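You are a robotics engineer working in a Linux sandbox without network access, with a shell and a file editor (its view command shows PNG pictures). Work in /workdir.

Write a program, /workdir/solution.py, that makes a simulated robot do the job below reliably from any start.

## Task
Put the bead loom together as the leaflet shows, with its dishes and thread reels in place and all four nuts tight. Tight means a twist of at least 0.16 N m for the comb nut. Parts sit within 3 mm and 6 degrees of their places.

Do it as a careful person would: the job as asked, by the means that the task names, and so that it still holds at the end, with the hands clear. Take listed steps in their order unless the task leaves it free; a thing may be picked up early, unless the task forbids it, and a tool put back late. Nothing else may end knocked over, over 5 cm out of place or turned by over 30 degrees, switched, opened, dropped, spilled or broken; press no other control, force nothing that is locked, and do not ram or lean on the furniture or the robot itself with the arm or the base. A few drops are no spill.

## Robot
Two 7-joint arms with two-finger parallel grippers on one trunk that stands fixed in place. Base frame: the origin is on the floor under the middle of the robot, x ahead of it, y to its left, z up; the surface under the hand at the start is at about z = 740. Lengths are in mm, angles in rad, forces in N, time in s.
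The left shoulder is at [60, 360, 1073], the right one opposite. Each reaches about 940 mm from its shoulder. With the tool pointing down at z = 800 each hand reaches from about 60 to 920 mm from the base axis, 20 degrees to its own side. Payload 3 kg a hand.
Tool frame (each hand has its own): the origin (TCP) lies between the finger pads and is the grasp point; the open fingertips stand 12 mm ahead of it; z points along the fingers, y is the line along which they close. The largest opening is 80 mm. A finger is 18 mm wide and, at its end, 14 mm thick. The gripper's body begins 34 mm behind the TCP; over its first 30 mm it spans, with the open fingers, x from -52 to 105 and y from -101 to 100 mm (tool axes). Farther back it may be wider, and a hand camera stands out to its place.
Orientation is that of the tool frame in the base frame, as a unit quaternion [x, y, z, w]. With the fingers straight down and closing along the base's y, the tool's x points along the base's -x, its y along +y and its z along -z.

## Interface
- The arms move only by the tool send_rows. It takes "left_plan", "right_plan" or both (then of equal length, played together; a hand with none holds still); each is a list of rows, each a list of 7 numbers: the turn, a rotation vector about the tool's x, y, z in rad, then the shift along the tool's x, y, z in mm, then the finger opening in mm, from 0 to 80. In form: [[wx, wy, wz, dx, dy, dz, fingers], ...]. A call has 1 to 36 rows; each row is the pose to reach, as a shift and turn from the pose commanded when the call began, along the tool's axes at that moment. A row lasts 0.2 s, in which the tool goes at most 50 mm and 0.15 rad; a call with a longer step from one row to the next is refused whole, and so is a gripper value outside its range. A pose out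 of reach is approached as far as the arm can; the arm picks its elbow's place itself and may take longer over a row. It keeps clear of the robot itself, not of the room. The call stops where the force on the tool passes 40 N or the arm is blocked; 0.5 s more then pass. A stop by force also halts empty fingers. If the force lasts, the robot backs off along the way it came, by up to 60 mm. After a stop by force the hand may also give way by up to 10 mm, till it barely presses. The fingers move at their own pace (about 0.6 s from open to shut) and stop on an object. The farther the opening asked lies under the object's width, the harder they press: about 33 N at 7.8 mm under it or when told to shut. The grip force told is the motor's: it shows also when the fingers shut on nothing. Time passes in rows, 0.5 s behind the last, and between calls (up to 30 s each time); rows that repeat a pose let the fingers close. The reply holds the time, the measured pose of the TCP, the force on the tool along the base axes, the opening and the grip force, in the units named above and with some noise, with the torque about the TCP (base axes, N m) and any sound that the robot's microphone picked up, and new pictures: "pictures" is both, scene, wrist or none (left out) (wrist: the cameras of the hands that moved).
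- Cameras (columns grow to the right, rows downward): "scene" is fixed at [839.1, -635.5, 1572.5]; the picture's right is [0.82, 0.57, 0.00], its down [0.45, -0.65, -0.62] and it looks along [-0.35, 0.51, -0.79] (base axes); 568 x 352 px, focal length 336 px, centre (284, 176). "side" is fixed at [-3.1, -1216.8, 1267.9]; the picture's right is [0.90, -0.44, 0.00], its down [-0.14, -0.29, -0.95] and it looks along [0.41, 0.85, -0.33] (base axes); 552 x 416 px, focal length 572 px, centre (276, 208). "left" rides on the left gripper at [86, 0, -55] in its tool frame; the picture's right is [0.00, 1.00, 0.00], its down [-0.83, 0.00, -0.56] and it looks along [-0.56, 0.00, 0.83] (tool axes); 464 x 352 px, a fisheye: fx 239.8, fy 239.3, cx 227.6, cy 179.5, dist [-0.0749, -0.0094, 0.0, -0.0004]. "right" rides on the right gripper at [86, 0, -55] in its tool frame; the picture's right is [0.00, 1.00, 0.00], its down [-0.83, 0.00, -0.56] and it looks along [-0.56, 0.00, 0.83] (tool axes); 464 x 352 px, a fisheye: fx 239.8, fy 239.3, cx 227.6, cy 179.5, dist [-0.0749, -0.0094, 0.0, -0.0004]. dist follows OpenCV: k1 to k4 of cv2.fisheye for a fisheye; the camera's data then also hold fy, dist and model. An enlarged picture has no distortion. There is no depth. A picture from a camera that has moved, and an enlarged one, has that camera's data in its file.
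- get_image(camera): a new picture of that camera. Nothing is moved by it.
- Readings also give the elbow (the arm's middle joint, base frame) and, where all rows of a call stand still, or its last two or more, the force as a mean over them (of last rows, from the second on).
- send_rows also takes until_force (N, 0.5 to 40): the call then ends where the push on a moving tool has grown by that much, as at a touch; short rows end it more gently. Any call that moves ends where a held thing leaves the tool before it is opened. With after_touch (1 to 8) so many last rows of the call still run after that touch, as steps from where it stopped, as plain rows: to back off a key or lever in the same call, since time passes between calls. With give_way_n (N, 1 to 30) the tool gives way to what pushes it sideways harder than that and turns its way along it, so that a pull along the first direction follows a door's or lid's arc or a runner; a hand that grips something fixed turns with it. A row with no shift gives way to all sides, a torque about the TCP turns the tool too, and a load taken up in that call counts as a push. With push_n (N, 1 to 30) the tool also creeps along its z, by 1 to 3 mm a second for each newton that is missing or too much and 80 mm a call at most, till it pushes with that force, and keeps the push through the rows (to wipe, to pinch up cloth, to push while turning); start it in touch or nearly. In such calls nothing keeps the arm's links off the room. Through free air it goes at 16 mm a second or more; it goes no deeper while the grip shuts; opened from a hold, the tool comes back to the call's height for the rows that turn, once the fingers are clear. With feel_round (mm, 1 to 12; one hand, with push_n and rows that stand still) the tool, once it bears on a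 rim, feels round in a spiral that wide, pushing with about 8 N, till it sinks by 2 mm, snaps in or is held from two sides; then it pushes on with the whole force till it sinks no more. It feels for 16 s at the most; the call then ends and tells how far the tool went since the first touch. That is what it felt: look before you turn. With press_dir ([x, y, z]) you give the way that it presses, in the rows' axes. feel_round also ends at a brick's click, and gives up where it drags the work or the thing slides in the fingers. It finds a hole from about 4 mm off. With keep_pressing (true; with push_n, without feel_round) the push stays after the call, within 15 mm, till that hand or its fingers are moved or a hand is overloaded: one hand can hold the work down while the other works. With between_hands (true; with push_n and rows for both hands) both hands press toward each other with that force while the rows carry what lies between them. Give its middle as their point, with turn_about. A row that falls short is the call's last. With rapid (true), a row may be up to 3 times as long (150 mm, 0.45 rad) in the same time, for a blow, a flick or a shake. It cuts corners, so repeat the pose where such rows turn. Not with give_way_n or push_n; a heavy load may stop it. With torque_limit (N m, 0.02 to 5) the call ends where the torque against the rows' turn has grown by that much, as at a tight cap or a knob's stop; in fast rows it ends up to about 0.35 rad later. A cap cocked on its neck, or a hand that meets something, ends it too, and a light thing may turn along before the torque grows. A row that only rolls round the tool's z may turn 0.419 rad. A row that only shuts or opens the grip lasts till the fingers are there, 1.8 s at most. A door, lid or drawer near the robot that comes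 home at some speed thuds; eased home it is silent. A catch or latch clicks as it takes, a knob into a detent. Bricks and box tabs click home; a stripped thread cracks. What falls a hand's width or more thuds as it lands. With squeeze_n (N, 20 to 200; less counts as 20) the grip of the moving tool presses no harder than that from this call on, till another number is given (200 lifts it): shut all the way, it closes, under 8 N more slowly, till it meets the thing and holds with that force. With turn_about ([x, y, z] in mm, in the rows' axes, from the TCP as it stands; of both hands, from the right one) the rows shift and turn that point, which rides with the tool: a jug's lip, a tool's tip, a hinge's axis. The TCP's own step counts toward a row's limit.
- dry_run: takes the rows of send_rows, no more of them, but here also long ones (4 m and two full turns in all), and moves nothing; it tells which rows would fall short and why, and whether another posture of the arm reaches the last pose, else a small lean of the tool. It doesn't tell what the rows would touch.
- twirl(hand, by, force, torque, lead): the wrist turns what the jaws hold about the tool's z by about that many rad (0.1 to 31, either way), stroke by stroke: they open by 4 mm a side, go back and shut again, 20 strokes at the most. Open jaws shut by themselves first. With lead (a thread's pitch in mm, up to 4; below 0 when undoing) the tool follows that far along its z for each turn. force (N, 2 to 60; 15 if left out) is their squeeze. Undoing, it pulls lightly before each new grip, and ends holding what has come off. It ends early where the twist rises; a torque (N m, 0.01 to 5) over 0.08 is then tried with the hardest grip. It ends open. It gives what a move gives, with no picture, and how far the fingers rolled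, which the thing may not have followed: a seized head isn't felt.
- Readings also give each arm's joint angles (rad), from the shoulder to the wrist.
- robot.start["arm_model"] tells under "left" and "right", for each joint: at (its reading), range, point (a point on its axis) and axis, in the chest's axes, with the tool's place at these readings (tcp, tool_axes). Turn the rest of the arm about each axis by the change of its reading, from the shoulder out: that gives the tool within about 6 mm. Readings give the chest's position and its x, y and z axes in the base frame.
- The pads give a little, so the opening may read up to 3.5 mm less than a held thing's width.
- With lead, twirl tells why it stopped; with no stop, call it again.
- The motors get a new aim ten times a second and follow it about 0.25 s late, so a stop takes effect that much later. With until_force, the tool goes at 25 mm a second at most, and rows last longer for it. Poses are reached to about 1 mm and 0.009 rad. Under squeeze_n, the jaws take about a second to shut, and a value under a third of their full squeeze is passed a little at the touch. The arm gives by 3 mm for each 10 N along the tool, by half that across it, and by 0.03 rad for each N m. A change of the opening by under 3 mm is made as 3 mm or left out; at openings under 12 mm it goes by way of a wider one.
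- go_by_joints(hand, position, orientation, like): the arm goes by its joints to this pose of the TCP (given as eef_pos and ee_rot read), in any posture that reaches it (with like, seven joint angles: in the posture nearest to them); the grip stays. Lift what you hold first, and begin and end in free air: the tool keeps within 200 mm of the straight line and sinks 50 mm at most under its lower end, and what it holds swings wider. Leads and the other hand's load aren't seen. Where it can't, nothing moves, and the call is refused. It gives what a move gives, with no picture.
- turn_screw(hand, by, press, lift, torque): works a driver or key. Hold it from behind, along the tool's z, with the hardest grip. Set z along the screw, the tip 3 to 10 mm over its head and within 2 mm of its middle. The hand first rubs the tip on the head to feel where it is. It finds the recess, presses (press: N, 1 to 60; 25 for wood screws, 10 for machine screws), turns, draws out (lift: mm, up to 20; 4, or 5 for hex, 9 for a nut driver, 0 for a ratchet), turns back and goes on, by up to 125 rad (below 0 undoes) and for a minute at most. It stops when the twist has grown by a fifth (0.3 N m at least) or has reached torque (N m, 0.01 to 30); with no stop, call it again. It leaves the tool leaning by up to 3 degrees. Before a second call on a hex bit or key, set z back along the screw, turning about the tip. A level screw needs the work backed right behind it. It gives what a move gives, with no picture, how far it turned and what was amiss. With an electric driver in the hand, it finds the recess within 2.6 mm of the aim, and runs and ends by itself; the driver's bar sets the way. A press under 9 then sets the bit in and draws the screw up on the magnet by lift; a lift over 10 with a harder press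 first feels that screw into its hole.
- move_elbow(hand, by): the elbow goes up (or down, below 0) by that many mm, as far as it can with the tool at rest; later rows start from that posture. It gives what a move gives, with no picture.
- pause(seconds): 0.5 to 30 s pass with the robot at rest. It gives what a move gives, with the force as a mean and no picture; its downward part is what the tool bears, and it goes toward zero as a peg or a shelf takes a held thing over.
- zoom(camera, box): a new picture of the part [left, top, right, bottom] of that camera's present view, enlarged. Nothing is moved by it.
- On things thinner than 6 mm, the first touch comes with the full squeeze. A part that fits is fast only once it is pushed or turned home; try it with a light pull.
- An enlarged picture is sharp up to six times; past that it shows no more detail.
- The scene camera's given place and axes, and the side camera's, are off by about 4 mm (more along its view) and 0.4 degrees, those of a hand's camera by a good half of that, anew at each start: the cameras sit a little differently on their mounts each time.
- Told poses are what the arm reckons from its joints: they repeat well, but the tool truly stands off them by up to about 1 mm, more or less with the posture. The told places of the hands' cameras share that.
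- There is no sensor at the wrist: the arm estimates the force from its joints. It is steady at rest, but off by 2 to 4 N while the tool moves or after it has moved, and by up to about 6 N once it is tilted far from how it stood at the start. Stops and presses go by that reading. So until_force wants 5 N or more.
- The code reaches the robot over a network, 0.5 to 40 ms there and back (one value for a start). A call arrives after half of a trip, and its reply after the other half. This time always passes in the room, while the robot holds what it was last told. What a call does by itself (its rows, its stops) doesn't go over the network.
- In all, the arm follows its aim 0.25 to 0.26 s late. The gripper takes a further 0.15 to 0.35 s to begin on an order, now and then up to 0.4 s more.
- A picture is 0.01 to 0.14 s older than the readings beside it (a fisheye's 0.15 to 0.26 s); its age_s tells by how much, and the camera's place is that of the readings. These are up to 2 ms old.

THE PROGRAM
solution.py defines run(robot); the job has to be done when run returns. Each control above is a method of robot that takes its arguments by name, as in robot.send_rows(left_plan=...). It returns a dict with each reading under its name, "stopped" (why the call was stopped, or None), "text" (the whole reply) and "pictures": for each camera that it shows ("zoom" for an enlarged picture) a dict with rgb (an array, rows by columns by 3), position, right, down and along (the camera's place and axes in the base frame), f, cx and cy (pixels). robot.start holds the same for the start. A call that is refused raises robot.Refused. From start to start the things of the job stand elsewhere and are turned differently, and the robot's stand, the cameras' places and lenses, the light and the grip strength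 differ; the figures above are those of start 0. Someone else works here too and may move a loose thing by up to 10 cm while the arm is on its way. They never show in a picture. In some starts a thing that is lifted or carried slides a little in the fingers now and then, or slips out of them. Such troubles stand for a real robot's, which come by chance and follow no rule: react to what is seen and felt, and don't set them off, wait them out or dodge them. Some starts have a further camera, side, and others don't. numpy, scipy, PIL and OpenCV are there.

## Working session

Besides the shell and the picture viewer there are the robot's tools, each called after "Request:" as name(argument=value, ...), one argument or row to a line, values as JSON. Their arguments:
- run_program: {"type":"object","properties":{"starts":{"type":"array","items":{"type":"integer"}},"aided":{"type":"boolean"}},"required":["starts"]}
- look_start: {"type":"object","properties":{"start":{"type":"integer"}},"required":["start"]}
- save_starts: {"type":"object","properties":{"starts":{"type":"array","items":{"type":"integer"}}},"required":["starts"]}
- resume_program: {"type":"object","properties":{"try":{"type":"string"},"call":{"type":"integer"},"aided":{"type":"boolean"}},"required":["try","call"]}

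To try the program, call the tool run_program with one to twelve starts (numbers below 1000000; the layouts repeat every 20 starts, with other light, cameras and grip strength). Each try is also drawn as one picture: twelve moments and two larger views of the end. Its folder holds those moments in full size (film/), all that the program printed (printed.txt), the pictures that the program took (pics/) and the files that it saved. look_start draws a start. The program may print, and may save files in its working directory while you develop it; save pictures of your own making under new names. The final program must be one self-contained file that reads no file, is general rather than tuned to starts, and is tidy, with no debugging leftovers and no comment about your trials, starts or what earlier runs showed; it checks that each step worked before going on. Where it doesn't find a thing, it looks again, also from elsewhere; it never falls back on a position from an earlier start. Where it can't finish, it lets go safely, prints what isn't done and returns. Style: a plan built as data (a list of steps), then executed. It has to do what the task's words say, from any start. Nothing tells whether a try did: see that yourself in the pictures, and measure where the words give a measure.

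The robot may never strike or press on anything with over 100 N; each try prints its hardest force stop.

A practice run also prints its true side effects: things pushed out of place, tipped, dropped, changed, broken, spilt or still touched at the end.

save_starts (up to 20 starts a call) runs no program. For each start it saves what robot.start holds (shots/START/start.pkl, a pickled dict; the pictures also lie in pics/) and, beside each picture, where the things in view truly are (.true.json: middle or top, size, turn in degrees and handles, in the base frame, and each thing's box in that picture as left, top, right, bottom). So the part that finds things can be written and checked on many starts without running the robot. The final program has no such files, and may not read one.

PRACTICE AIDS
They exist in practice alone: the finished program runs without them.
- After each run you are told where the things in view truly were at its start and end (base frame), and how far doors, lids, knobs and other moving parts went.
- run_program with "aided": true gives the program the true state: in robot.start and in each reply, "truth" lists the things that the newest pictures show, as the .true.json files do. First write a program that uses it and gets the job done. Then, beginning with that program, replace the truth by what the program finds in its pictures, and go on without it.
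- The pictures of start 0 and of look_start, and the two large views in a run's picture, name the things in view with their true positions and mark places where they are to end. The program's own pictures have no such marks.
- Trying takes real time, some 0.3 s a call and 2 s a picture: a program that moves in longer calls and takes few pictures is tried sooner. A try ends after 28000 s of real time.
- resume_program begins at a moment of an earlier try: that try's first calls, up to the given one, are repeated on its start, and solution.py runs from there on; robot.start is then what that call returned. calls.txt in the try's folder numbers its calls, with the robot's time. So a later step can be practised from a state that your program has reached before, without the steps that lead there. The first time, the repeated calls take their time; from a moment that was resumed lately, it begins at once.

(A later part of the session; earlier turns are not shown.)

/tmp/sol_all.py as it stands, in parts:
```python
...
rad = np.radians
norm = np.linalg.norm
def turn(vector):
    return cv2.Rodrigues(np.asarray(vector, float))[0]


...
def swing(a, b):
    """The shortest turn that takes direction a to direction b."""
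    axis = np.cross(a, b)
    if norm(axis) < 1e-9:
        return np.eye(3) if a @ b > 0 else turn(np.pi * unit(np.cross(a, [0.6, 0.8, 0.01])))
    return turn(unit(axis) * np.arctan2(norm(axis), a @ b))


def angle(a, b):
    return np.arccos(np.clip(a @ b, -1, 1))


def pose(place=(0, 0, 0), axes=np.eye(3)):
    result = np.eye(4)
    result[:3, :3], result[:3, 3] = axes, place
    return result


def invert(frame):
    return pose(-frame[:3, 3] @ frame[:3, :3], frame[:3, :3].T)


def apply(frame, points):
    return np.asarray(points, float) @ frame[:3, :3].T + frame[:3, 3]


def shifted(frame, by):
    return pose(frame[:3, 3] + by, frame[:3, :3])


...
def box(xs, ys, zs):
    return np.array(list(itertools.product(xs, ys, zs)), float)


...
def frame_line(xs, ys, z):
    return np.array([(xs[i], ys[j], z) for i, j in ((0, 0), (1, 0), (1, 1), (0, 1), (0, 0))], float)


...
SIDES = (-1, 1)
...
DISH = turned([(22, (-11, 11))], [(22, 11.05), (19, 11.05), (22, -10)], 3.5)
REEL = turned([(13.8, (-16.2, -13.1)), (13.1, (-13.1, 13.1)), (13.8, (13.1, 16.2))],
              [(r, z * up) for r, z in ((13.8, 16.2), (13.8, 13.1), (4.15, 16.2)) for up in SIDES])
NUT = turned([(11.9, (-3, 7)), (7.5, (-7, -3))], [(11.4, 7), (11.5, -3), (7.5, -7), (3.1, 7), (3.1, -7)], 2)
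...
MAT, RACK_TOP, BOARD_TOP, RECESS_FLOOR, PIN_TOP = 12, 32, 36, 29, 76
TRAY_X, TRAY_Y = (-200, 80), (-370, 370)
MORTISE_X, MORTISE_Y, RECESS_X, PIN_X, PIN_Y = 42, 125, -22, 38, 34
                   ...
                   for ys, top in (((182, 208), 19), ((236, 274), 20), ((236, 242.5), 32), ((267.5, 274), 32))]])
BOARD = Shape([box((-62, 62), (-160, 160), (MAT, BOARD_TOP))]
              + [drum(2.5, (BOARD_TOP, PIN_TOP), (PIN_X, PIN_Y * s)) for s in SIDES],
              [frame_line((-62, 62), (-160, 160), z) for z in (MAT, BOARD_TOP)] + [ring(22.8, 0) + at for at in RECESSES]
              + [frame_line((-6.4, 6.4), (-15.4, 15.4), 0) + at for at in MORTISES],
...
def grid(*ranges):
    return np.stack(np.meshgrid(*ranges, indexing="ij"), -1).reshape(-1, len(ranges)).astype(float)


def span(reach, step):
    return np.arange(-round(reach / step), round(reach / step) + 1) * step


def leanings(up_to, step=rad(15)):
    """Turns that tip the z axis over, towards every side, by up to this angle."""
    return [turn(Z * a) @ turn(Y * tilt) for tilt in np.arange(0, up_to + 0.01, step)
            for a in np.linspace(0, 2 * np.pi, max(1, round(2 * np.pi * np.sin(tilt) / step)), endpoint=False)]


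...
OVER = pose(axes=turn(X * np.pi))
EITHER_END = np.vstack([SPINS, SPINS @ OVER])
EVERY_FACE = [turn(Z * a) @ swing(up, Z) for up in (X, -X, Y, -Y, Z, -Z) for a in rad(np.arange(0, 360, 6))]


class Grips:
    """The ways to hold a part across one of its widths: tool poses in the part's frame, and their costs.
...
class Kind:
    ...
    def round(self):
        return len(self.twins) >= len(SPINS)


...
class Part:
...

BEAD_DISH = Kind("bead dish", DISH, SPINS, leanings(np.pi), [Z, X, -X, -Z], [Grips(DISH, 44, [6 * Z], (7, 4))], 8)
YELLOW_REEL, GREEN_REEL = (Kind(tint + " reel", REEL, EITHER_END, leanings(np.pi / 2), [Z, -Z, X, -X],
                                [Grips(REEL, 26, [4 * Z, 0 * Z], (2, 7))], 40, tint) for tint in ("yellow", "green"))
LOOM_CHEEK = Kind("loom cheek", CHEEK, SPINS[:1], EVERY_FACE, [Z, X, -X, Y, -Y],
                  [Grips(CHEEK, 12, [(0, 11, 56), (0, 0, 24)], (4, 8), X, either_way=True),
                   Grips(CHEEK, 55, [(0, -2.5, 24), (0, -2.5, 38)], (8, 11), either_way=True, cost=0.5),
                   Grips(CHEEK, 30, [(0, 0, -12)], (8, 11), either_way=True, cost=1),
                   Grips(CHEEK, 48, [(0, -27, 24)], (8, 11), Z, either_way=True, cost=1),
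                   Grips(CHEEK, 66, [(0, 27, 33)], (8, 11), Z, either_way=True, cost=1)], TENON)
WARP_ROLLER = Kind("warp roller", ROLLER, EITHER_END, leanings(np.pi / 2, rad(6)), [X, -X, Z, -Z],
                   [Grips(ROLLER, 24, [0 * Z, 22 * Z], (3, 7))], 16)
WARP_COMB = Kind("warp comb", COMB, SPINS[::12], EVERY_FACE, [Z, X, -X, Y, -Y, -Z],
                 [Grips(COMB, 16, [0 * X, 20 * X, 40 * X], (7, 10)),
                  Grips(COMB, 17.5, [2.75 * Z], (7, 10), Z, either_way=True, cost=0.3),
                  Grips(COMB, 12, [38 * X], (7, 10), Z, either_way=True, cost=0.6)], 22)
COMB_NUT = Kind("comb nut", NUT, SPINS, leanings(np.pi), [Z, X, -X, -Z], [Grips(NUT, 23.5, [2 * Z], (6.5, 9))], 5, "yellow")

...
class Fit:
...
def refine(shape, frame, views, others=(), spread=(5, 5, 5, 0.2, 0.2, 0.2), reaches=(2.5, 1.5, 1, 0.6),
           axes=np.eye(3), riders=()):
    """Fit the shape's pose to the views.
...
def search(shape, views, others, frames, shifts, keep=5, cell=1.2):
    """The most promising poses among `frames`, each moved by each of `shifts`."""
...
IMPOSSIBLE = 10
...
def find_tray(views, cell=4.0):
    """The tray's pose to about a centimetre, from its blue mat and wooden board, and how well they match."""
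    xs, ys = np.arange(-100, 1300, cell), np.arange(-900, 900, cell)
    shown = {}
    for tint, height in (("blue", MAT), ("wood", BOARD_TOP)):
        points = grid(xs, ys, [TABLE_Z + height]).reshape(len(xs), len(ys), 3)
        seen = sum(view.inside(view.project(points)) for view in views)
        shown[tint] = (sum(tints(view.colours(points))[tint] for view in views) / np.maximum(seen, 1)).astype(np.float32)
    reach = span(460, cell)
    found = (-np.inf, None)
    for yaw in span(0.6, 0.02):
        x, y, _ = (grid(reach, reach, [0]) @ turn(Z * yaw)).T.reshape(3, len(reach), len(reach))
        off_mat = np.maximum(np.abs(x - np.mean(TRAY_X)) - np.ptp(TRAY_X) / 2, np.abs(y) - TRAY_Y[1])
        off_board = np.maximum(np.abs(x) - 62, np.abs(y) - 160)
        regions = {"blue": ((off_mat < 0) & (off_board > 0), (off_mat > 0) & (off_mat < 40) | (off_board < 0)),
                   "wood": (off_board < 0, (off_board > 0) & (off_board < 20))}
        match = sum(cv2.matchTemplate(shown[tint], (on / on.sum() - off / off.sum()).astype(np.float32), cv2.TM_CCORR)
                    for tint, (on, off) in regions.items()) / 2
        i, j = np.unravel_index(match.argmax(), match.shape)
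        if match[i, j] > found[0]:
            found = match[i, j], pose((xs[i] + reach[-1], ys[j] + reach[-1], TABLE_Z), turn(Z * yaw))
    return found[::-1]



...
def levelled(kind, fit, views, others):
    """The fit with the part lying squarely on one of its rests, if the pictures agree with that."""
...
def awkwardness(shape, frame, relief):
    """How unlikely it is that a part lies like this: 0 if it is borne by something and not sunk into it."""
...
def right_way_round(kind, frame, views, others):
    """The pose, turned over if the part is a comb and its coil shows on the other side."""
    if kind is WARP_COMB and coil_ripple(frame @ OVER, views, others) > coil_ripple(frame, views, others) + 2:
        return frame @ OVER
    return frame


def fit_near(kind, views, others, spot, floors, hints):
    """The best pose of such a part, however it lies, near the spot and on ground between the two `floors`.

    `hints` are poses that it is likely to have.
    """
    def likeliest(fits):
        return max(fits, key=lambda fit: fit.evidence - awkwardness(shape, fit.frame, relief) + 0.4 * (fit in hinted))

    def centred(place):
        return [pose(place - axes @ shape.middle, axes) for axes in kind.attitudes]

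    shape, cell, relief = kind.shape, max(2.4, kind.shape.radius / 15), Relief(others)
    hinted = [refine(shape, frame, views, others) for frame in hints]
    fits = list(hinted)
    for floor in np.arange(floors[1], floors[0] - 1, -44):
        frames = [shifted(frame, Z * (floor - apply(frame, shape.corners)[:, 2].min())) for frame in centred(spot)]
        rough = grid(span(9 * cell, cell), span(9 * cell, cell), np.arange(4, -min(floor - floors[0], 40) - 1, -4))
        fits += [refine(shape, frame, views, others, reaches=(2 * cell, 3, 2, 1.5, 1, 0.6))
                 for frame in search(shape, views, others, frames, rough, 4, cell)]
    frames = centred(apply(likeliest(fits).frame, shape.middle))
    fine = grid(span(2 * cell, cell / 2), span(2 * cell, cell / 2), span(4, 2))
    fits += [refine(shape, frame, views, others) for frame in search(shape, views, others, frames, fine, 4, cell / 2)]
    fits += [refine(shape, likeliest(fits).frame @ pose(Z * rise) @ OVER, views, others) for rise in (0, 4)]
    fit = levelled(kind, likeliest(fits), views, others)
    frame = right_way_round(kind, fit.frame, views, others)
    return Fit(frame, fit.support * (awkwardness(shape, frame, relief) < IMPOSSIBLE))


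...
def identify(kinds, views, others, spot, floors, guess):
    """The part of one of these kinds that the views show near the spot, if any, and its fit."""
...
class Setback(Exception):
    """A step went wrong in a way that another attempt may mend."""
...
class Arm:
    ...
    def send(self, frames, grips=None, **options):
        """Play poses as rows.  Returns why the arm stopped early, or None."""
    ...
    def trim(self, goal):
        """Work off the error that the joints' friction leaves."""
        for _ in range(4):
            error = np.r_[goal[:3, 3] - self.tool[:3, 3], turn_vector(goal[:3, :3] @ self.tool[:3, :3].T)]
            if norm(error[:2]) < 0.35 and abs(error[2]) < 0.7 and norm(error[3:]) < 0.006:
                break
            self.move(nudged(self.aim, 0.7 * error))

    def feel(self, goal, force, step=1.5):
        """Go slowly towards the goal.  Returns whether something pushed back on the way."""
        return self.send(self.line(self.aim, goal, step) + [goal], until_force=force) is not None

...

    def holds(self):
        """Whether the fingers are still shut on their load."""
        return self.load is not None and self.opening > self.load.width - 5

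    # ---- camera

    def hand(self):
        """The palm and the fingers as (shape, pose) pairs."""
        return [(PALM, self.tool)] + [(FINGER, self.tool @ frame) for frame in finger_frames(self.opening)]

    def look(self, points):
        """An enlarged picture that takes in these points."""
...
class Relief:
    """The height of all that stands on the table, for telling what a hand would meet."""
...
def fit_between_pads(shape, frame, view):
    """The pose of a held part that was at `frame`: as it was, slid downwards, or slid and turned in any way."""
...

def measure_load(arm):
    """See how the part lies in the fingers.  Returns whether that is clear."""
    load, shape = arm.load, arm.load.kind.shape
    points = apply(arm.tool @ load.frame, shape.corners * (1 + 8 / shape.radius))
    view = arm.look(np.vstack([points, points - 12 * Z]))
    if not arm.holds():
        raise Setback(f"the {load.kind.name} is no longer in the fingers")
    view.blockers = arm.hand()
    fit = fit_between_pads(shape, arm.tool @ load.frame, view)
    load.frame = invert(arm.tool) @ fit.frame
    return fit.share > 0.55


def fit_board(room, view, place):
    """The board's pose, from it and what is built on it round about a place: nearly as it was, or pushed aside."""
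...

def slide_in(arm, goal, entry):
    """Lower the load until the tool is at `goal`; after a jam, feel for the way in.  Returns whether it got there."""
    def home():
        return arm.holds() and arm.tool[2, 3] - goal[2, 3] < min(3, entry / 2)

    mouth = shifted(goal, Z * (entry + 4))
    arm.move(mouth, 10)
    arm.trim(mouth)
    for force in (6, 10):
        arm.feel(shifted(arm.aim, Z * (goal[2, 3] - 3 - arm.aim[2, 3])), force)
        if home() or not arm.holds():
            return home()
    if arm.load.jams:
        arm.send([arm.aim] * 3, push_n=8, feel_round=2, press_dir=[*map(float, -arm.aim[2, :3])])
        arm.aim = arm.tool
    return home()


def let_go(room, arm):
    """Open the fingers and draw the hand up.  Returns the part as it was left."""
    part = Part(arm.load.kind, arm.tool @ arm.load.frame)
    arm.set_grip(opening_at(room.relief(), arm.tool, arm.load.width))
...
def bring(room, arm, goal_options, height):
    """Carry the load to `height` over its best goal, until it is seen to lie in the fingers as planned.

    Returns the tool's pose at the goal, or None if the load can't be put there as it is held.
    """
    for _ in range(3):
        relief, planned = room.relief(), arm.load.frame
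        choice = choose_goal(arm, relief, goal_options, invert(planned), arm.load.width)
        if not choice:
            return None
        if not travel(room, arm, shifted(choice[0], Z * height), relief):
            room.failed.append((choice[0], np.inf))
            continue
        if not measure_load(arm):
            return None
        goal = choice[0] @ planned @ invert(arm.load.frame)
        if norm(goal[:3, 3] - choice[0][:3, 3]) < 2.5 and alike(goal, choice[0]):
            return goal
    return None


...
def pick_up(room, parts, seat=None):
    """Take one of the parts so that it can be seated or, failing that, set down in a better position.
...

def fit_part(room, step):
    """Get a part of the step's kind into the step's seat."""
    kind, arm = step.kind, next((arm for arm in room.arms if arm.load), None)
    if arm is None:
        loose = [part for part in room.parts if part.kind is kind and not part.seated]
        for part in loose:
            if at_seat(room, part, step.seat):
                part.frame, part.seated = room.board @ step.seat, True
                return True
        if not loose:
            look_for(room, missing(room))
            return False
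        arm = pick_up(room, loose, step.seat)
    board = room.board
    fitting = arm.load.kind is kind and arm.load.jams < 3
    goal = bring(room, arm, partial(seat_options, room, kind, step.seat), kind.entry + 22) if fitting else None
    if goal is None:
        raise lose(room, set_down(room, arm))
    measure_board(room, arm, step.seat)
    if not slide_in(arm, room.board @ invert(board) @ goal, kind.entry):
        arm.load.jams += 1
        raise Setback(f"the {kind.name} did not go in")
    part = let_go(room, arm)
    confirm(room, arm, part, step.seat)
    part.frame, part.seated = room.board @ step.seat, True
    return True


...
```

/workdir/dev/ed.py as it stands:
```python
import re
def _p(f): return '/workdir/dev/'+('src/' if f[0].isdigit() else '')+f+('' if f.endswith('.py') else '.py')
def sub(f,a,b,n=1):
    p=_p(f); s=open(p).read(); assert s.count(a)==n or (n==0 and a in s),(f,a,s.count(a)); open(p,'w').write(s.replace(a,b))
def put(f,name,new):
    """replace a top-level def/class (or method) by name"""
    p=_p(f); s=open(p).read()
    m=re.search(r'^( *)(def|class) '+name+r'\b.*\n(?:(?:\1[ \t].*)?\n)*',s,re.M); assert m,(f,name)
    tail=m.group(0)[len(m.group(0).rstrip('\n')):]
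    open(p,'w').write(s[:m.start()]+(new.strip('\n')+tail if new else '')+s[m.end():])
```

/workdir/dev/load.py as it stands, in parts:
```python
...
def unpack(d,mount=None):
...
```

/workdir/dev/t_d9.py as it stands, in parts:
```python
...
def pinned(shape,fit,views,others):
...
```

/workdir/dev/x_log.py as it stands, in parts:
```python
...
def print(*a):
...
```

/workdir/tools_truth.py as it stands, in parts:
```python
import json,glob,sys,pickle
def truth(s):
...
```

```bash
cd /workdir/dev; cat > _e.py <<'EOF'
from ed import *
sub('25_kinds','''EVERY_FACE = [turn(Z * a) @ swing(up, Z) for up in (X, -X, Y, -Y, Z, -Z) for a in rad(np.arange(0, 360, 6))]
''','''FACES_UP = [swing(up, Z) for up in (X, -X, Y, -Y, Z, -Z)]
EVERY_FACE = [turn(Z * a) @ face for face in FACES_UP for a in rad(np.arange(0, 360, 6))]
PROPPED_UP = [turn(Z * a) @ turn(Y * tilt) @ turn(Z * edge) @ face for face in FACES_UP
              for a, tilt, edge in rad(grid(np.arange(0, 360, 10), (15, 30, 45), (0, 90, 180, 270)))]
''')
sub('25_kinds','''[Z, X, -X, -Z], [Grips(DISH, 44, [6 * Z], (7, 4))], 8)''','''[Z, X, -X, -Z],
                 [Grips(DISH, 44, [6 * Z], (7, 4)), Grips(DISH, 22, [18 * X], (4,), Z, either_way=True, cost=1)], 8)''')
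sub('25_kinds','''YELLOW_REEL, GREEN_REEL = (Kind(tint + " reel", REEL, EITHER_END, leanings(np.pi / 2), [Z, -Z, X, -X],
                                [Grips(REEL, 26, [4 * Z, 0 * Z], (2, 7))], 40, tint) for tint in ("yellow", "green"))
''','''YELLOW_REEL = Kind("yellow reel", REEL, EITHER_END, leanings(np.pi / 2), [Z, -Z, X, -X],
                   [Grips(REEL, 26, [4 * Z, 0 * Z], (2, 7)), Grips(REEL, 32.4, [0 * Z], (8,), Z, cost=1)], 40, "yellow")
GREEN_REEL = replace(YELLOW_REEL, name="green reel", tint="green")
''')
sub('25_kinds','''[Z, X, -X, -Z], [Grips(NUT, 23.5, [2 * Z], (6.5, 9))], 5, "yellow")''','''[Z, X, -X, -Z],
                [Grips(NUT, 23.5, [2 * Z], (6.5, 9)), Grips(NUT, 14, [0 * Z], (8,), Z, either_way=True, cost=1)], 5, "yellow")''')
put('35_find','fit_near','''def pinned(shape, fit, views, others):
    """Whether the fit gets clearly worse whichever way it is shifted, unlike one that clings to long straight edges."""
    return all(refine(shape, fit.frame @ pose(4 * s * axis), views, others, [1e-3] * 6, (0.6,)).share < fit.share - 0.05
               for axis in (X, Y, Z) for s in SIDES)


def fit_near(kind, views, others, spot, floors, hints):
    """The best pose of such a part, however it lies, near the spot and on ground between the two `floors`.

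    `hints` are poses that it is likely to have.
    """
    def likeliest():
        return max(fits, key=lambda fit: fit.evidence - awkwardness(shape, fit.frame, relief) + 0.4 * (fit in hinted))

    def centred(attitudes, place=None):
        place = apply(likeliest().frame, shape.middle) if place is None else place
        return [pose(place - axes @ shape.middle, axes) for axes in attitudes]

    def comb_through(frames, step, sideways, rises, keep=4):
        shifts = grid(span(sideways * step, step), span(sideways * step, step), rises)
        fits.extend(refine(shape, frame, views, others, reaches=(2 * step, 3, 2, 1.5, 1, 0.6))
                    for frame in search(shape, views, others, frames, shifts, keep, step))

    shape, cell, relief = kind.shape, max(2.4, kind.shape.radius / 15), Relief(others)
    hinted = [refine(shape, frame, views, others) for frame in hints]
    fits = list(hinted)
    for floor in np.arange(floors[1], floors[0] - 1, -44):
        frames = [shifted(frame, Z * (floor - apply(frame, shape.corners)[:, 2].min())) for frame in centred(kind.attitudes, spot)]
        comb_through(frames, cell, 9, np.arange(4, -min(floor - floors[0], 40) - 1, -4))
    comb_through(centred(kind.attitudes), cell / 2, 4, span(4, 2))
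    if not kind.round and 0.45 < likeliest().share < 0.78:
        comb_through(centred(PROPPED_UP), cell, 7, span(20, 4), 8)
    fits += [refine(shape, likeliest().frame @ pose(Z * rise) @ OVER, views, others) for rise in (0, 4)]
    fit = levelled(kind, likeliest(), views, others)
    credible = awkwardness(shape, fit.frame, relief) < IMPOSSIBLE and pinned(shape, fit, views, others)
    return Fit(right_way_round(kind, fit.frame, views, others), fit.support * credible)
''')
sub('40_arm','''    def holds(self):
        """Whether the fingers are still shut on their load."""
        return self.load is not None and self.opening > self.load.width - 5
''','''    def holds(self):
        """Whether the fingers are still shut on their load, if only on a thinner piece of it."""
        return self.load is not None and self.opening > 2

    def slipped(self):
        """Whether the piece of the load that was gripped has left the fingers."""
        return self.opening < self.load.width - 5
''')
put('75_handle','measure_load','''def measure_load(arm):
    """See how the part lies in the fingers.  Returns whether that is clear."""
    load, shape = arm.load, arm.load.kind.shape
    if arm.slipped() and arm.holds():
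        load.frame, load.width = invert(arm.tool) @ shifted(arm.tool @ load.frame, -18 * Z), arm.opening + 1
    points = apply(arm.tool @ load.frame, shape.corners * (1 + 8 / shape.radius))
    view = arm.look(np.vstack([points, points - 12 * Z]))
    if not arm.holds():
        raise Setback(f"the {load.kind.name} is no longer in the fingers")
    view.blockers = arm.hand()
    fit = fit_between_pads(shape, arm.tool @ load.frame, view)
    load.frame = invert(arm.tool) @ fit.frame
    return fit.share > 0.55
''')
put('75_handle','slide_in','''def slide_in(arm, goal, entry):
    """Lower the load until the tool is at `goal`; after a jam, feel for the way in.

    Returns whether it is time to open the fingers: the load is home, or it has slipped from them.
    """
    def done():
        return arm.slipped() or arm.tool[2, 3] - goal[2, 3] < min(3, entry / 2)

    mouth = shifted(goal, Z * (entry + 4))
    if arm.feel(mouth, 9, 5):
        return done()
    arm.trim(mouth)
    for force in (6, 10):
        arm.feel(shifted(arm.aim, Z * (goal[2, 3] - 3 - arm.aim[2, 3])), force)
        if done():
            return True
    if arm.load.jams:
        arm.send([arm.aim] * 3, push_n=8, feel_round=2, press_dir=[*map(float, -arm.aim[2, :3])])
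        arm.aim = arm.tool
    return done()
''')
sub('75_handle','''    for _ in range(3):
        relief, planned = room.relief(), arm.load.frame
''','''    if arm.slipped() and not measure_load(arm):
        return None
    for _ in range(3):
        relief, planned = room.relief(), arm.load.frame
''')
sub('80_plan','''        arm = pick_up(room, loose, step.seat)
''','''        arm = pick_up(room, [part for part in loose if on_the_loom(room, part)] or loose, step.seat)
''')
sub('80_plan','''def fit_part(''','''def on_the_loom(room, part):
    """Whether the part lies on the board or leans over it, where it may block a seat."""
    x, y, z = apply(invert(room.board) @ part.frame, part.kind.shape.skin).T
    return ((np.abs(x) < BOARD_X[1]) & (np.abs(y) < BOARD_Y[1]) & (z > BOARD_TOP - 2)).any()


def fit_part(''')
sub('20_shapes','TRAY_X, TRAY_Y = (-200, 80), (-370, 370)','TRAY_X, TRAY_Y, BOARD_X, BOARD_Y = (-200, 80), (-370, 370), (-62, 62), (-160, 160)')
sub('20_shapes','box((-62, 62), (-160, 160), (MAT, BOARD_TOP))','box(BOARD_X, BOARD_Y, (MAT, BOARD_TOP))')
sub('20_shapes','frame_line((-62, 62), (-160, 160), z)','frame_line(BOARD_X, BOARD_Y, z)')
sub('35_find','np.maximum(np.abs(x) - 62, np.abs(y) - 160)','np.maximum(np.abs(x) - BOARD_X[1], np.abs(y) - BOARD_Y[1])')
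EOF
python _e.py; cat > t_d10.py <<'EOF'
"""replay all recorded identifications with the present code; print those that differ"""
from load import *; from sol import *
from multiprocessing import Pool
K={k.name:k for k in (BEAD_DISH,YELLOW_REEL,GREEN_REEL,COMB_NUT,LOOM_CHEEK,WARP_ROLLER,WARP_COMB)}
def one(run):
    D=pickle.load(open(f'runs/{run}/out.pkl','rb')); out=[]; seen=set()
    for n,v in enumerate(D['views']):
        I=v.get('ident')
        if not I: continue
        E=[e for e in D['events'] if e[0].startswith('id') and e[1][-1]==n][0]; old=float(E[0].split()[1])
        key=(tuple((I['spot'][:2]/6).round()),I['n'])
        if not E[2] or old<0.45 or key in seen: continue
        seen.add(key)
        kinds=[K[k] for k in set(I['kinds']) if K[k].shape is getattr(sol,E[2][0][0])]
        views=[unpack(D['views'][i]) for i in range(n-I['n']+1,n+1)]; others=[(getattr(sol,k),f) for k,f in I['others']]
        guess=Part(K[I['guess'][0]],I['guess'][1]) if I.get('guess') else None
        p,f=identify(kinds,views,others,I['spot'],I['floors'],guess); shape=kinds[0].shape; o=E[2][0][1]
        pin=f.share-max(refine(shape,f.frame@pose(4*s*a),views,others,[1e-3]*6,(0.6,)).share for a in (X,Y,Z) for s in SIDES)
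        d=norm(apply(f.frame,shape.middle)-apply(o,shape.middle)); t=np.degrees(angle(f.frame[:3,2],o[:3,2]))
        out.append((E[2][0][0],f.share,pin))
        if (old>.6)!=(f.share>.6) or old>.6 and (d>1.5 or t>6 and (t<174 or len(kinds[0].twins)!=48)): print(run,n,kinds[0].name,f'old {old:.2f} new {f.share:.2f} pin {pin:.2f} d {d:.1f} t {t:.0f}',f.frame[:3,3].round(),flush=True)
    return out
if __name__=='__main__':
    runs=sorted(os.path.basename(p) for a in sys.argv[1:] for p in glob.glob(f'runs/{a}*'))
    with Pool(2) as p: R=sum(p.map(one,runs,1),[])
    for k in sorted({r[0] for r in R}):
        a=np.array([r[1:] for r in R if r[0]==k and r[1]>.6]); print(k,len(a),'share',np.sort(a[:,0])[:4],'pin',np.sort(a[:,1])[:4],np.median(a[:,1]).round(2))
EOF
OMP_NUM_THREADS=1 nohup python t_d10.py 019 018_start11[0-4] > /tmp/d10.txt 2>&1 &
sleep 560; cat /tmp/d10.txt
```

```text
018_start112 32 comb nut old 0.50 new 0.75 pin 0.32 d 8.0 t 90 [460. -89. 760.]
018_start114 28 comb nut old 0.49 new 0.82 pin 0.32 d 16.4 t 132 [ 436. -414.  759.]
018_start114 44 comb nut old 0.46 new 0.83 pin 0.37 d 15.3 t 180 [ 436. -414.  759.]
018_start112 96 comb nut old 0.49 new 0.80 pin 0.37 d 9.6 t 92 [460. -89. 759.]
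018_start114 85 comb nut old 0.56 new 0.80 pin 0.39 d 13.9 t 180 [ 436. -414.  759.]
018_start112 117 comb nut old 0.50 new 0.79 pin 0.37 d 9.2 t 92 [460. -89. 760.]
019_start12 114 warp comb old 0.64 new 0.87 pin 0.11 d 24.5 t 91 [578. 189. 802.]
019_start12 115 warp comb old 0.54 new 0.81 pin 0.15 d 24.7 t 92 [579. 189. 802.]
019_start12 128 warp comb old 0.72 new 0.89 pin 0.11 d 5.4 t 22 [578. 189. 803.]
019_start12 129 warp comb old 0.59 new 0.84 pin 0.14 d 6.0 t 92 [578. 189. 802.]
019_start12 131 warp comb old 0.67 new 0.00 pin -0.69 d 27.6 t 0 [442.  41. 762.]
019_start12 132 warp comb old 0.63 new 0.00 pin -0.74 d 15.9 t 4 [440.  75. 748.]
019_start12 143 warp comb old 0.77 new 0.00 pin -0.77 d 0.1 t 0 [439.  76. 748.]
019_start12 145 warp comb old 0.74 new 0.00 pin -0.74 d 1.3 t 0 [439.  81. 749.]
019_start12 147 warp comb old 0.77 new 0.00 pin -0.77 d 1.7 t 0 [438.  74. 749.]
019_start12 153 warp comb old 0.64 new 0.00 pin -0.64 d 2.1 t 2 [439.  95. 748.]
019_start12 154 warp comb old 0.66 new 0.00 pin -0.64 d 7.4 t 0 [440. 101. 746.]
019_start12 162 warp comb old 0.66 new 0.00 pin -0.68 d 1.2 t 0 [439. 125. 748.]
019_start12 163 warp comb old 0.63 new 0.00 pin -0.73 d 2.8 t 7 [441. 159. 746.]
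019_start12 165 warp comb old 0.73 new 0.00 pin -0.74 d 7.3 t 0 [439. 180. 748.]
CHEEK 9 share [0.73 0.78 0.8  0.81] pin [0.14 0.14 0.19 0.19] 0.2
COMB 8 share [0.81 0.82 0.84 0.84] pin [0.1  0.11 0.11 0.11] 0.13
DISH 26 share [0.75 0.8  0.8  0.81] pin [0.3  0.3  0.33 0.36] 0.42
NUT 55 share [0.69 0.7  0.72 0.74] pin [0.23 0.24 0.25 0.25] 0.32
REEL 27 share [0.77 0.77 0.78 0.78] pin [0.17 0.22 0.22 0.23] 0.28
ROLLER 2 share [0.71 0.77] pin [0.19 0.2 ] 0.19
```

```bash
cd /workdir; ls; ls dev | head -100; wc -l dev/src/*; ls runs | tail -20
```

```text
dev
pics
runs
shots
solution.py
start0
tools_truth.py
v
_e.py
build.py
cal.pkl
ed.py
explib.py
fits.pkl
lay.py
leaf.pkl
load.py
m1.py
m2.py
m3.py
m4.py
m5.py
m6.py
m7.py
meas.py
mont.py
src
src_014
src_016
src_017
src_019
stats.py
t_board.py
t_board2.py
t_cal.py
t_cal2.py
t_coil.py
t_d1.py
t_d10.py
t_d2.py
t_d3.py
t_d4.py
t_d5.py
t_d6.py
t_d7.py
t_d8.py
t_d9.py
t_dbg.py
t_dims.py
t_ev.py
t_fing.py
t_fing2.py
t_flip.py
t_hand.py
t_hand2.py
t_id.py
t_id2.py
t_id3.py
t_id4.py
t_ik.py
t_leaf.py
t_leaf2.py
t_m.py
t_ortho.py
t_plan.py
t_rel.py
t_rest.py
t_settle.py
t_show.py
t_spot.py
t_tray.py
t_v.py
t_vp.py
tr.sh
x_board.npy
x_collect.py
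x_drop.py
x_elbow.py
x_fast.py
x_log.py
x_settle.py
   72 dev/src/10_head.py
  179 dev/src/20_shapes.py
   87 dev/src/25_kinds.py
  218 dev/src/30_vision.py
  143 dev/src/35_find.py
  213 dev/src/40_arm.py
  185 dev/src/50_room.py
  161 dev/src/60_survey.py
  158 dev/src/70_choose.py
  214 dev/src/75_handle.py
  217 dev/src/80_plan.py
 1847 total
017_start106
017_start107
017_start108
017_start109
018_start110
018_start111
018_start112
018_start113
018_start114
018_start115
018_start116
018_start117
018_start118
018_start119
019_start12
019_start14
019_start16
019_start3
019_start4
019_start7
```

```bash
cd /workdir/dev; cat src/10_head* src/20_shapes* src/25_kinds*
```

```text
"""Put the bead loom together as its leaflet shows.

The job is the list PLAN.  For each step the part is found with a hand camera,
taken, measured again in the fingers, set into its seat under a force limit and
then checked by sight.  Lengths are mm, angles rad; poses are 4 x 4 matrices.
"""
import itertools
from collections import Counter
from dataclasses import dataclass, replace
from functools import cached_property, partial
from typing import Callable

import cv2
import numpy as np
from scipy.spatial import ConvexHull
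from scipy.spatial.transform import Rotation

# ------------------------------------------------------------------ geometry

X, Y, Z = np.eye(3)
DOWN = np.diag([-1.0, 1.0, -1.0])  # tool pointing down, its camera towards the robot
rad = np.radians
norm = np.linalg.norm


def turn(vector):
    return cv2.Rodrigues(np.asarray(vector, float))[0]


def turn_vector(matrix):
    return Rotation.from_matrix(matrix[:3, :3]).as_rotvec()


def unit(vector):
    return vector / (norm(vector, axis=-1, keepdims=True) + 1e-12)


def swing(a, b):
    """The shortest turn that takes direction a to direction b."""
    axis = np.cross(a, b)
    if norm(axis) < 1e-9:
        return np.eye(3) if a @ b > 0 else turn(np.pi * unit(np.cross(a, [0.6, 0.8, 0.01])))
    return turn(unit(axis) * np.arctan2(norm(axis), a @ b))


def angle(a, b):
    return np.arccos(np.clip(a @ b, -1, 1))


def pose(place=(0, 0, 0), axes=np.eye(3)):
    result = np.eye(4)
    result[:3, :3], result[:3, 3] = axes, place
    return result


def invert(frame):
    return pose(-frame[:3, 3] @ frame[:3, :3], frame[:3, :3].T)


def apply(frame, points):
    return np.asarray(points, float) @ frame[:3, :3].T + frame[:3, 3]


def shifted(frame, by):
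    return pose(frame[:3, 3] + by, frame[:3, :3])


def nudged(frame, change):
    """The frame shifted by change[:3] and turned by change[3:], in its parent's axes."""
    return pose(frame[:3, 3] + change[:3], turn(change[3:]) @ frame[:3, :3])


# -------------------------------------------------------------------- shapes

def box(xs, ys, zs):
    return np.array(list(itertools.product(xs, ys, zs)), float)


def ring(radius, z, at=(0, 0), corners=36):
    a = np.linspace(0, 2 * np.pi, corners + 1)
    return np.c_[at[0] + radius * np.cos(a), at[1] + radius * np.sin(a), np.full(corners + 1, z)]


def drum(radius, zs, at=(0, 0)):
    return np.vstack([ring(radius, z, at, 12)[1:] for z in zs])


def frame_line(xs, ys, z):
    return np.array([(xs[i], ys[j], z) for i, j in ((0, 0), (1, 0), (1, 1), (0, 1), (0, 0))], float)


def prism_lines(outline, depth):
    """All edges of the closed polygon `outline` drawn out by the vector `depth`."""
    outline = np.array(outline, float)
    return [outline, outline + depth] + [np.array([p, p + depth]) for p in outline[1:]]


def along_line(line, spacing):
    """Evenly spaced points of a polyline, and its direction at each."""
    steps = np.diff(line, axis=0)
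    ends = np.cumsum(norm(steps, axis=1))
    count = max(1, round(ends[-1] / spacing))
    at = (np.arange(count) + 0.5) * ends[-1] / count
    i = np.searchsorted(ends, at)
    return line[i + 1] - unit(steps[i]) * (ends[i] - at)[:, None], unit(steps[i])


class Shape:
    """A rigid thing: convex solids for its bulk, lines and barrels for the edges a camera sees.

    A barrel is an upright cylinder (radius, (z0, z1), (x, y)), whose outline depends on the eye.
    """

    def __init__(self, solids, lines=(), barrels=(), spacing=2.5, mesh=6):
        self.solids, self.mesh = [np.asarray(s, float) for s in solids], mesh
        self.corners = np.vstack(self.solids)
        self.middle = (self.corners.min(0) + self.corners.max(0)) / 2
        self.radius = norm(self.corners, axis=1).max()
        faces = [np.unique(ConvexHull(s).equations.round(6), axis=0) for s in self.solids]
        self.faces = np.array([np.resize(f, (max(map(len, faces)), 4)) for f in faces])
        samples = [along_line(np.asarray(line, float), spacing) for line in lines]
        self.points = np.vstack([s[0] for s in samples] + [np.empty((0, 3))])
        self.tangents = np.vstack([s[1] for s in samples] + [np.empty((0, 3))])
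        self.rungs = np.array([(*at, z, radius) for radius, (z0, z1), at in barrels
                               for z in np.arange(z0 + spacing / 2, z1, spacing)]).reshape(-1, 4)

    def contains(self, points, margin):
        """Which points (in the shape's frame) lie inside it or within `margin` of it."""
        return ((self.faces[:, :, :3] @ points.T + self.faces[:, :, 3:]).max(1) < margin).any(0)

    def hides(self, points, eye, margin=-0.25):
        """Which points (in the shape's frame) have the shape between them and the eye."""
        near = points @ self.faces[:, :, :3].reshape(-1, 3).T + self.faces[:, :, 3].ravel() - margin
        near = near.reshape(len(points), *self.faces.shape[:2])
        drop = near - (self.faces[:, :, :3] @ eye + self.faces[:, :, 3] - margin)
        cut = near / np.where(np.abs(drop) < 1e-9, 1e-9, drop)
        enter = np.where(drop > -1e-9, cut, 0).max(2)
        leave = np.where(drop > -1e-9, 1, cut).min(2)
        return (np.maximum(enter, 0) < np.minimum(leave, 1)).any(1)

    def outline(self, eye):
        """Points and directions of the edges that face the eye, all in the shape's frame."""
        away = (eye - self.rungs[:, :3]) * [1, 1, 0]
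        k = np.minimum(self.rungs[:, 3:] / (norm(away, axis=1, keepdims=True) + 1e-9), 1)
        front, side = unit(away) * k, np.cross(Z, unit(away)) * np.sqrt(1 - k * k)
        limbs = [self.rungs[:, :3] + self.rungs[:, 3:] * (front + s * side) for s in (1, -1)]
        points = np.vstack([self.points, *limbs])
        tangents = np.vstack([self.tangents, np.tile(Z, (2 * len(self.rungs), 1))])
        seen = ~self.hides(points, eye) & (np.abs((unit(eye - points) * tangents).sum(1)) < 0.96)
        return points[seen], tangents[seen]

    @cached_property
    def skin(self):
        """Points spread over the surface, about `mesh` apart."""
        cloud = []
        for solid in self.solids:
            for a, b, c in solid[ConvexHull(solid).simplices]:
                n = int(max(norm(a - b), norm(b - c), norm(c - a)) / self.mesh * 1.5) + 1
                i, j = (k.ravel() / n for k in np.mgrid[:n + 1, :n + 1])
                cloud.append((a + np.outer(i, b - a) + np.outer(j, c - a))[i + j < 1.001])
        cloud = np.vstack(cloud)
        keep = np.unique((cloud / self.mesh).round(), axis=0, return_index=True)[1]
        return np.vstack([self.corners, cloud[keep]])


def turned(drums, rings, spacing=2.5):
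    """A part turned on a lathe, from its drums (radius, (z0, z1)) and its rings (radius, z)."""
    return Shape([drum(*d) for d in drums], [ring(*r) for r in rings],
                 [(*d, (0, 0)) for d in drums], spacing)


SIDES = (-1, 1)

# The turned parts and the comb have their origin at their middle.
DISH = turned([(22, (-11, 11))], [(22, 11.05), (19, 11.05), (22, -10)], 3.5)
REEL = turned([(13.8, (-16.2, -13.1)), (13.1, (-13.1, 13.1)), (13.8, (13.1, 16.2))],
              [(r, z * up) for r, z in ((13.8, 16.2), (13.8, 13.1), (4.15, 16.2)) for up in SIDES])
NUT = turned([(11.9, (-3, 7)), (7.5, (-7, -3))], [(11.4, 7), (11.5, -3), (7.5, -7), (3.1, 7), (3.1, -7)], 2)
ROLLER = turned([(12.1, (-35, 35)), (4, (-55, -35)), (4, (35, 55))],
                [(11.7, 35), (11.7, -35), (3.7, 55), (3.7, -55)], 3)
COMB_BAR = Shape([box((-54, 54), (-7.85, 7.85), (-6, 6))])
COMB = Shape([COMB_BAR.corners, box((-22, 22), (-3, 3), (6, 11.5))],
             prism_lines(frame_line((-54, 54), (-7.85, 7.85), -6), 12 * Z)
             + [ring(3.25, 6 * up, (42 * s, 0)) for s in SIDES for up in SIDES], spacing=3)

# The cheek's origin is the middle of its tenon's root; y runs from the slot towards the stud.
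STUD_Y, STUD_TOP, SLOT_Y, SLOT_FLOOR, CHEEK_TOP, TENON = 13, 88, -17, 32, 66, 16
CHEEK_PROFILE = [(-30, 0), (-30, 48), (-23, 48), (-21.4, 46), (-21.4, 32), (-12.6, 32), (-12.6, 46), (-11, 48),
                 (-6, 48), (1, 66), (25, 66), (25, 0), (15, 0), (15, -16), (-15, -16), (-15, 0), (-30, 0)]
FACES = (-5.9, 5.9)
CHEEK = Shape([box(FACES, (-30, 25), (0, 32)), box(FACES, (-30, -21.4), (30, 48)),
               box(FACES, (-12.6, 25), (30, 48)), box(FACES, (-15, 15), (-TENON, 2)),
               np.vstack([box(FACES, (-6, 25), (47, 48)), box(FACES, (1, 25), (CHEEK_TOP,))]),
               drum(2.5, (CHEEK_TOP, STUD_TOP), (0, STUD_Y))],
              prism_lines([(FACES[0], y, z) for y, z in CHEEK_PROFILE], np.ptp(FACES) * X)
              + [ring(1.7, STUD_TOP, (0, STUD_Y))],
              [(2.5, (CHEEK_TOP, STUD_TOP - 1), (0, STUD_Y))], 3)

# The tray, a mat with racks, and the loom's board, which lies loose on it, both have their frame on the
# table under the middle of the board, with x away from the robot and y to its left.
TABLE_Z, TABLE_FRONT = 740, -245
MAT, RACK_TOP, BOARD_TOP, RECESS_FLOOR, PIN_TOP = 12, 32, 36, 29, 76
TRAY_X, TRAY_Y, BOARD_X, BOARD_Y = (-200, 80), (-370, 370), (-62, 62), (-160, 160)
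MORTISE_X, MORTISE_Y, RECESS_X, PIN_X, PIN_Y = 42, 125, -22, 38, 34
RACK_X, RACK_YS, CRADLE_X, ROLLER_Y, COMB_Y = 35, (215, 315), -120, 255, 195
RECESSES = [(RECESS_X, PIN_Y * s, BOARD_TOP) for s in SIDES]
MORTISES = [(MORTISE_X * t, MORTISE_Y * s, BOARD_TOP) for s in SIDES for t in SIDES]
RACK_SLOTS = [(RACK_X, y * s, RACK_TOP) for s in SIDES for y in RACK_YS]
TRAY = Shape([box(TRAY_X, TRAY_Y, (0, MAT))]
             + [solid * [1, s, 1] for s in SIDES for solid in
                [box((15, 55), (181, 349), (MAT, RACK_TOP))]
                + [box((x - 4, x + 4), ys, (MAT, top)) for x in (-140, -100)
                   for ys, top in (((182, 208), 19), ((236, 274), 20), ((236, 242.5), 32), ((267.5, 274), 32))]])
BOARD = Shape([box(BOARD_X, BOARD_Y, (MAT, BOARD_TOP))]
              + [drum(2.5, (BOARD_TOP, PIN_TOP), (PIN_X, PIN_Y * s)) for s in SIDES],
              [frame_line(BOARD_X, BOARD_Y, z) for z in (MAT, BOARD_TOP)] + [ring(22.8, 0) + at for at in RECESSES]
              + [frame_line((-6.4, 6.4), (-15.4, 15.4), 0) + at for at in MORTISES],
              [(2.5, (BOARD_TOP + 2, PIN_TOP - 2), (PIN_X, PIN_Y * s)) for s in SIDES], spacing=4)

# The leaflet, an A3 sheet on a stand; its frame lies under the middle of its lower edge.
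SHEET, BORDER = (apply(pose(2 * Z, turn(-Y * rad(60))), frame_line(xs, (-y, y), 0))
                 for xs, y in (((0, 297), 210), ((7.5, 270), 200.7)))
LEAFLET = Shape([np.vstack([SHEET, box((0, 195), (-210, 210), (0,))])], [SHEET, BORDER], spacing=10)

# Room that the arms keep out of: the wall on the left, the table's clutter on the right and,
# until the leaflet is measured, all that lies behind the tray.
SURROUNDINGS = Shape([box((-400, 700), (600, 750), (0, 1500)), box((-250, 700), (-850, -570), (0, 220)),
                      box((160, 700), (-850, -485), (0, 270))])
BACKDROP = Shape([np.vstack([box((90, 700), (-600, 600), (0,)), box((235, 700), (-600, 600), (262,))])])

# The hand in its tool frame.  FINGER is the one on the +y side, with its pad at y = 0.
PAD_HALF, PAD_FROM, PAD_TO = 8.75, -5.5, 12
FINGER = Shape([box((-PAD_HALF, PAD_HALF), (0, 14.5), (PAD_FROM, PAD_TO)),
                np.vstack([box((-9.5, 9.5), (8, 15), (PAD_FROM,)), box((-10.5, 10.5), (12, 26.5), (-24, -34))])],
               [[(x * PAD_HALF, y0, z0), (x * PAD_HALF, y1, z1)] for x in SIDES for y0, z0, y1, z1 in
                ((2.5, PAD_FROM, 7, PAD_FROM), (3, 9.75, 13, 9.75), (9.45, -4, 9.45, 8), (14.33, -4, 14.33, 8))],
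               spacing=1.2, mesh=5)
PALM = Shape([np.vstack([box((-19, 19), (-96, 96), (-34,)), box((-21, 21), (-103, 103), (-42,)),
                         box((-32, 32), (-103, 103), (-103,))]),
              box((-53, -30), (-22, 22), (-82, -39)), drum(48, (-190, -100)), box((-35, 35), (-104, 104), (-142, -103))], mesh=11)
LENS = Shape([box((78, 112), (-15, 15), (-82, -43)),
              np.vstack([box((30,), (-6, 6), (-97, -84)), box((86,), (-6, 6), (-77, -64))])], mesh=12)
HAND_SKIN = np.vstack([PALM.skin, LENS.skin])
WRIST, LINK_SKIN = 207, np.vstack([-75 * Z, drum(66, (-45,)), drum(120, (100,))])
CAMERA = pose((86, 0, -55), turn(-0.5974 * Y) @ turn(Z * np.pi / 2))


def finger_frames(opening):
    return [pose(Y * s * opening / 2, np.diag([s, s, 1.0])) for s in SIDES]


# ------------------------------------------------------------- kinds of part

def grid(*ranges):
    return np.stack(np.meshgrid(*ranges, indexing="ij"), -1).reshape(-1, len(ranges)).astype(float)


def span(reach, step):
    return np.arange(-round(reach / step), round(reach / step) + 1) * step


def leanings(up_to, step=rad(15)):
    """Turns that tip the z axis over, towards every side, by up to this angle."""
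    return [turn(Z * a) @ turn(Y * tilt) for tilt in np.arange(0, up_to + 0.01, step)
            for a in np.linspace(0, 2 * np.pi, max(1, round(2 * np.pi * np.sin(tilt) / step)), endpoint=False)]


SPINS = np.array([pose(axes=turn(Z * a)) for a in rad(np.arange(0, 360, 15))])
OVER = pose(axes=turn(X * np.pi))
EITHER_END = np.vstack([SPINS, SPINS @ OVER])
FACES_UP = [swing(up, Z) for up in (X, -X, Y, -Y, Z, -Z)]
EVERY_FACE = [turn(Z * a) @ face for face in FACES_UP for a in rad(np.arange(0, 360, 6))]
PROPPED_UP = [turn(Z * a) @ turn(Y * tilt) @ turn(Z * edge) @ face for face in FACES_UP
              for a, tilt, edge in rad(grid(np.arange(0, 360, 10), (15, 30, 45), (0, 90, 180, 270)))]


class Grips:
    """The ways to hold a part across one of its widths: tool poses in the part's frame, and their costs.

    The fingers close along the axis `across` through one of `points`, which then lies one of `depths`
    ahead of the TCP.  The first point and the first depth are the best.
    """

    def __init__(self, shape, width, points, depths, across=Y, either_way=False, cost=0.0):
        self.width, frames, costs = width, [], []
        for (i, point), (j, depth) in itertools.product(enumerate(points), enumerate(depths)):
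            for yaw, pitch, aside in grid((0, np.pi)[:1 + either_way], span(np.pi, rad(7.5))[1:], (0, -4, 4)):
                axes = swing(Y, across) @ turn(Z * yaw) @ turn(Y * pitch) @ DOWN
                tool = pose(point - axes @ [aside, 0, depth], axes)
                if not any(body.contains(apply(invert(tool), shape.skin), 3).any() for body in (PALM, LENS)):
                    frames.append(tool)
                    costs.append(cost + 0.1 * (i + j) + 0.06 * abs(aside))
        self.frames, self.costs = np.array(frames), np.array(costs)


@dataclass(eq=False)
class Kind:
    name: str
    shape: Shape
    twins: np.ndarray  # turns that leave the part looking the same
    attitudes: list  # the ways it may be found lying
    rests: list  # its axes that point up when it lies still; the seat's come first
    grips: list
    entry: float  # how far it slides into its seat
    tint: str = None

    @property
    def round(self):
        return len(self.twins) >= len(SPINS)


@dataclass(eq=False)
class Part:
    kind: Kind
    frame: np.ndarray
    seated: bool = False


BEAD_DISH = Kind("bead dish", DISH, SPINS, leanings(np.pi), [Z, X, -X, -Z],
                 [Grips(DISH, 44, [6 * Z], (7, 4)), Grips(DISH, 22, [18 * X], (4,), Z, either_way=True, cost=1)], 8)
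YELLOW_REEL = Kind("yellow reel", REEL, EITHER_END, leanings(np.pi / 2), [Z, -Z, X, -X],
                   [Grips(REEL, 26, [4 * Z, 0 * Z], (2, 7)), Grips(REEL, 32.4, [0 * Z], (8,), Z, cost=1)], 40, "yellow")
GREEN_REEL = replace(YELLOW_REEL, name="green reel", tint="green")
LOOM_CHEEK = Kind("loom cheek", CHEEK, SPINS[:1], EVERY_FACE, [Z, X, -X, Y, -Y],
                  [Grips(CHEEK, 12, [(0, 11, 56), (0, 0, 24)], (4, 8), X, either_way=True),
                   Grips(CHEEK, 55, [(0, -2.5, 24), (0, -2.5, 38)], (8, 11), either_way=True, cost=0.5),
                   Grips(CHEEK, 30, [(0, 0, -12)], (8, 11), either_way=True, cost=1),
                   Grips(CHEEK, 48, [(0, -27, 24)], (8, 11), Z, either_way=True, cost=1),
                   Grips(CHEEK, 66, [(0, 27, 33)], (8, 11), Z, either_way=True, cost=1)], TENON)
WARP_ROLLER = Kind("warp roller", ROLLER, EITHER_END, leanings(np.pi / 2, rad(6)), [X, -X, Z, -Z],
                   [Grips(ROLLER, 24, [0 * Z, 22 * Z], (3, 7))], 16)
WARP_COMB = Kind("warp comb", COMB, SPINS[::12], EVERY_FACE, [Z, X, -X, Y, -Y, -Z],
                 [Grips(COMB, 16, [0 * X, 20 * X, 40 * X], (7, 10)),
                  Grips(COMB, 17.5, [2.75 * Z], (7, 10), Z, either_way=True, cost=0.3),
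                  Grips(COMB, 12, [38 * X], (7, 10), Z, either_way=True, cost=0.6)], 22)
COMB_NUT = Kind("comb nut", NUT, SPINS, leanings(np.pi), [Z, X, -X, -Z],
                [Grips(NUT, 23.5, [2 * Z], (6.5, 9)), Grips(NUT, 14, [0 * Z], (8,), Z, either_way=True, cost=1)], 5, "yellow")
```

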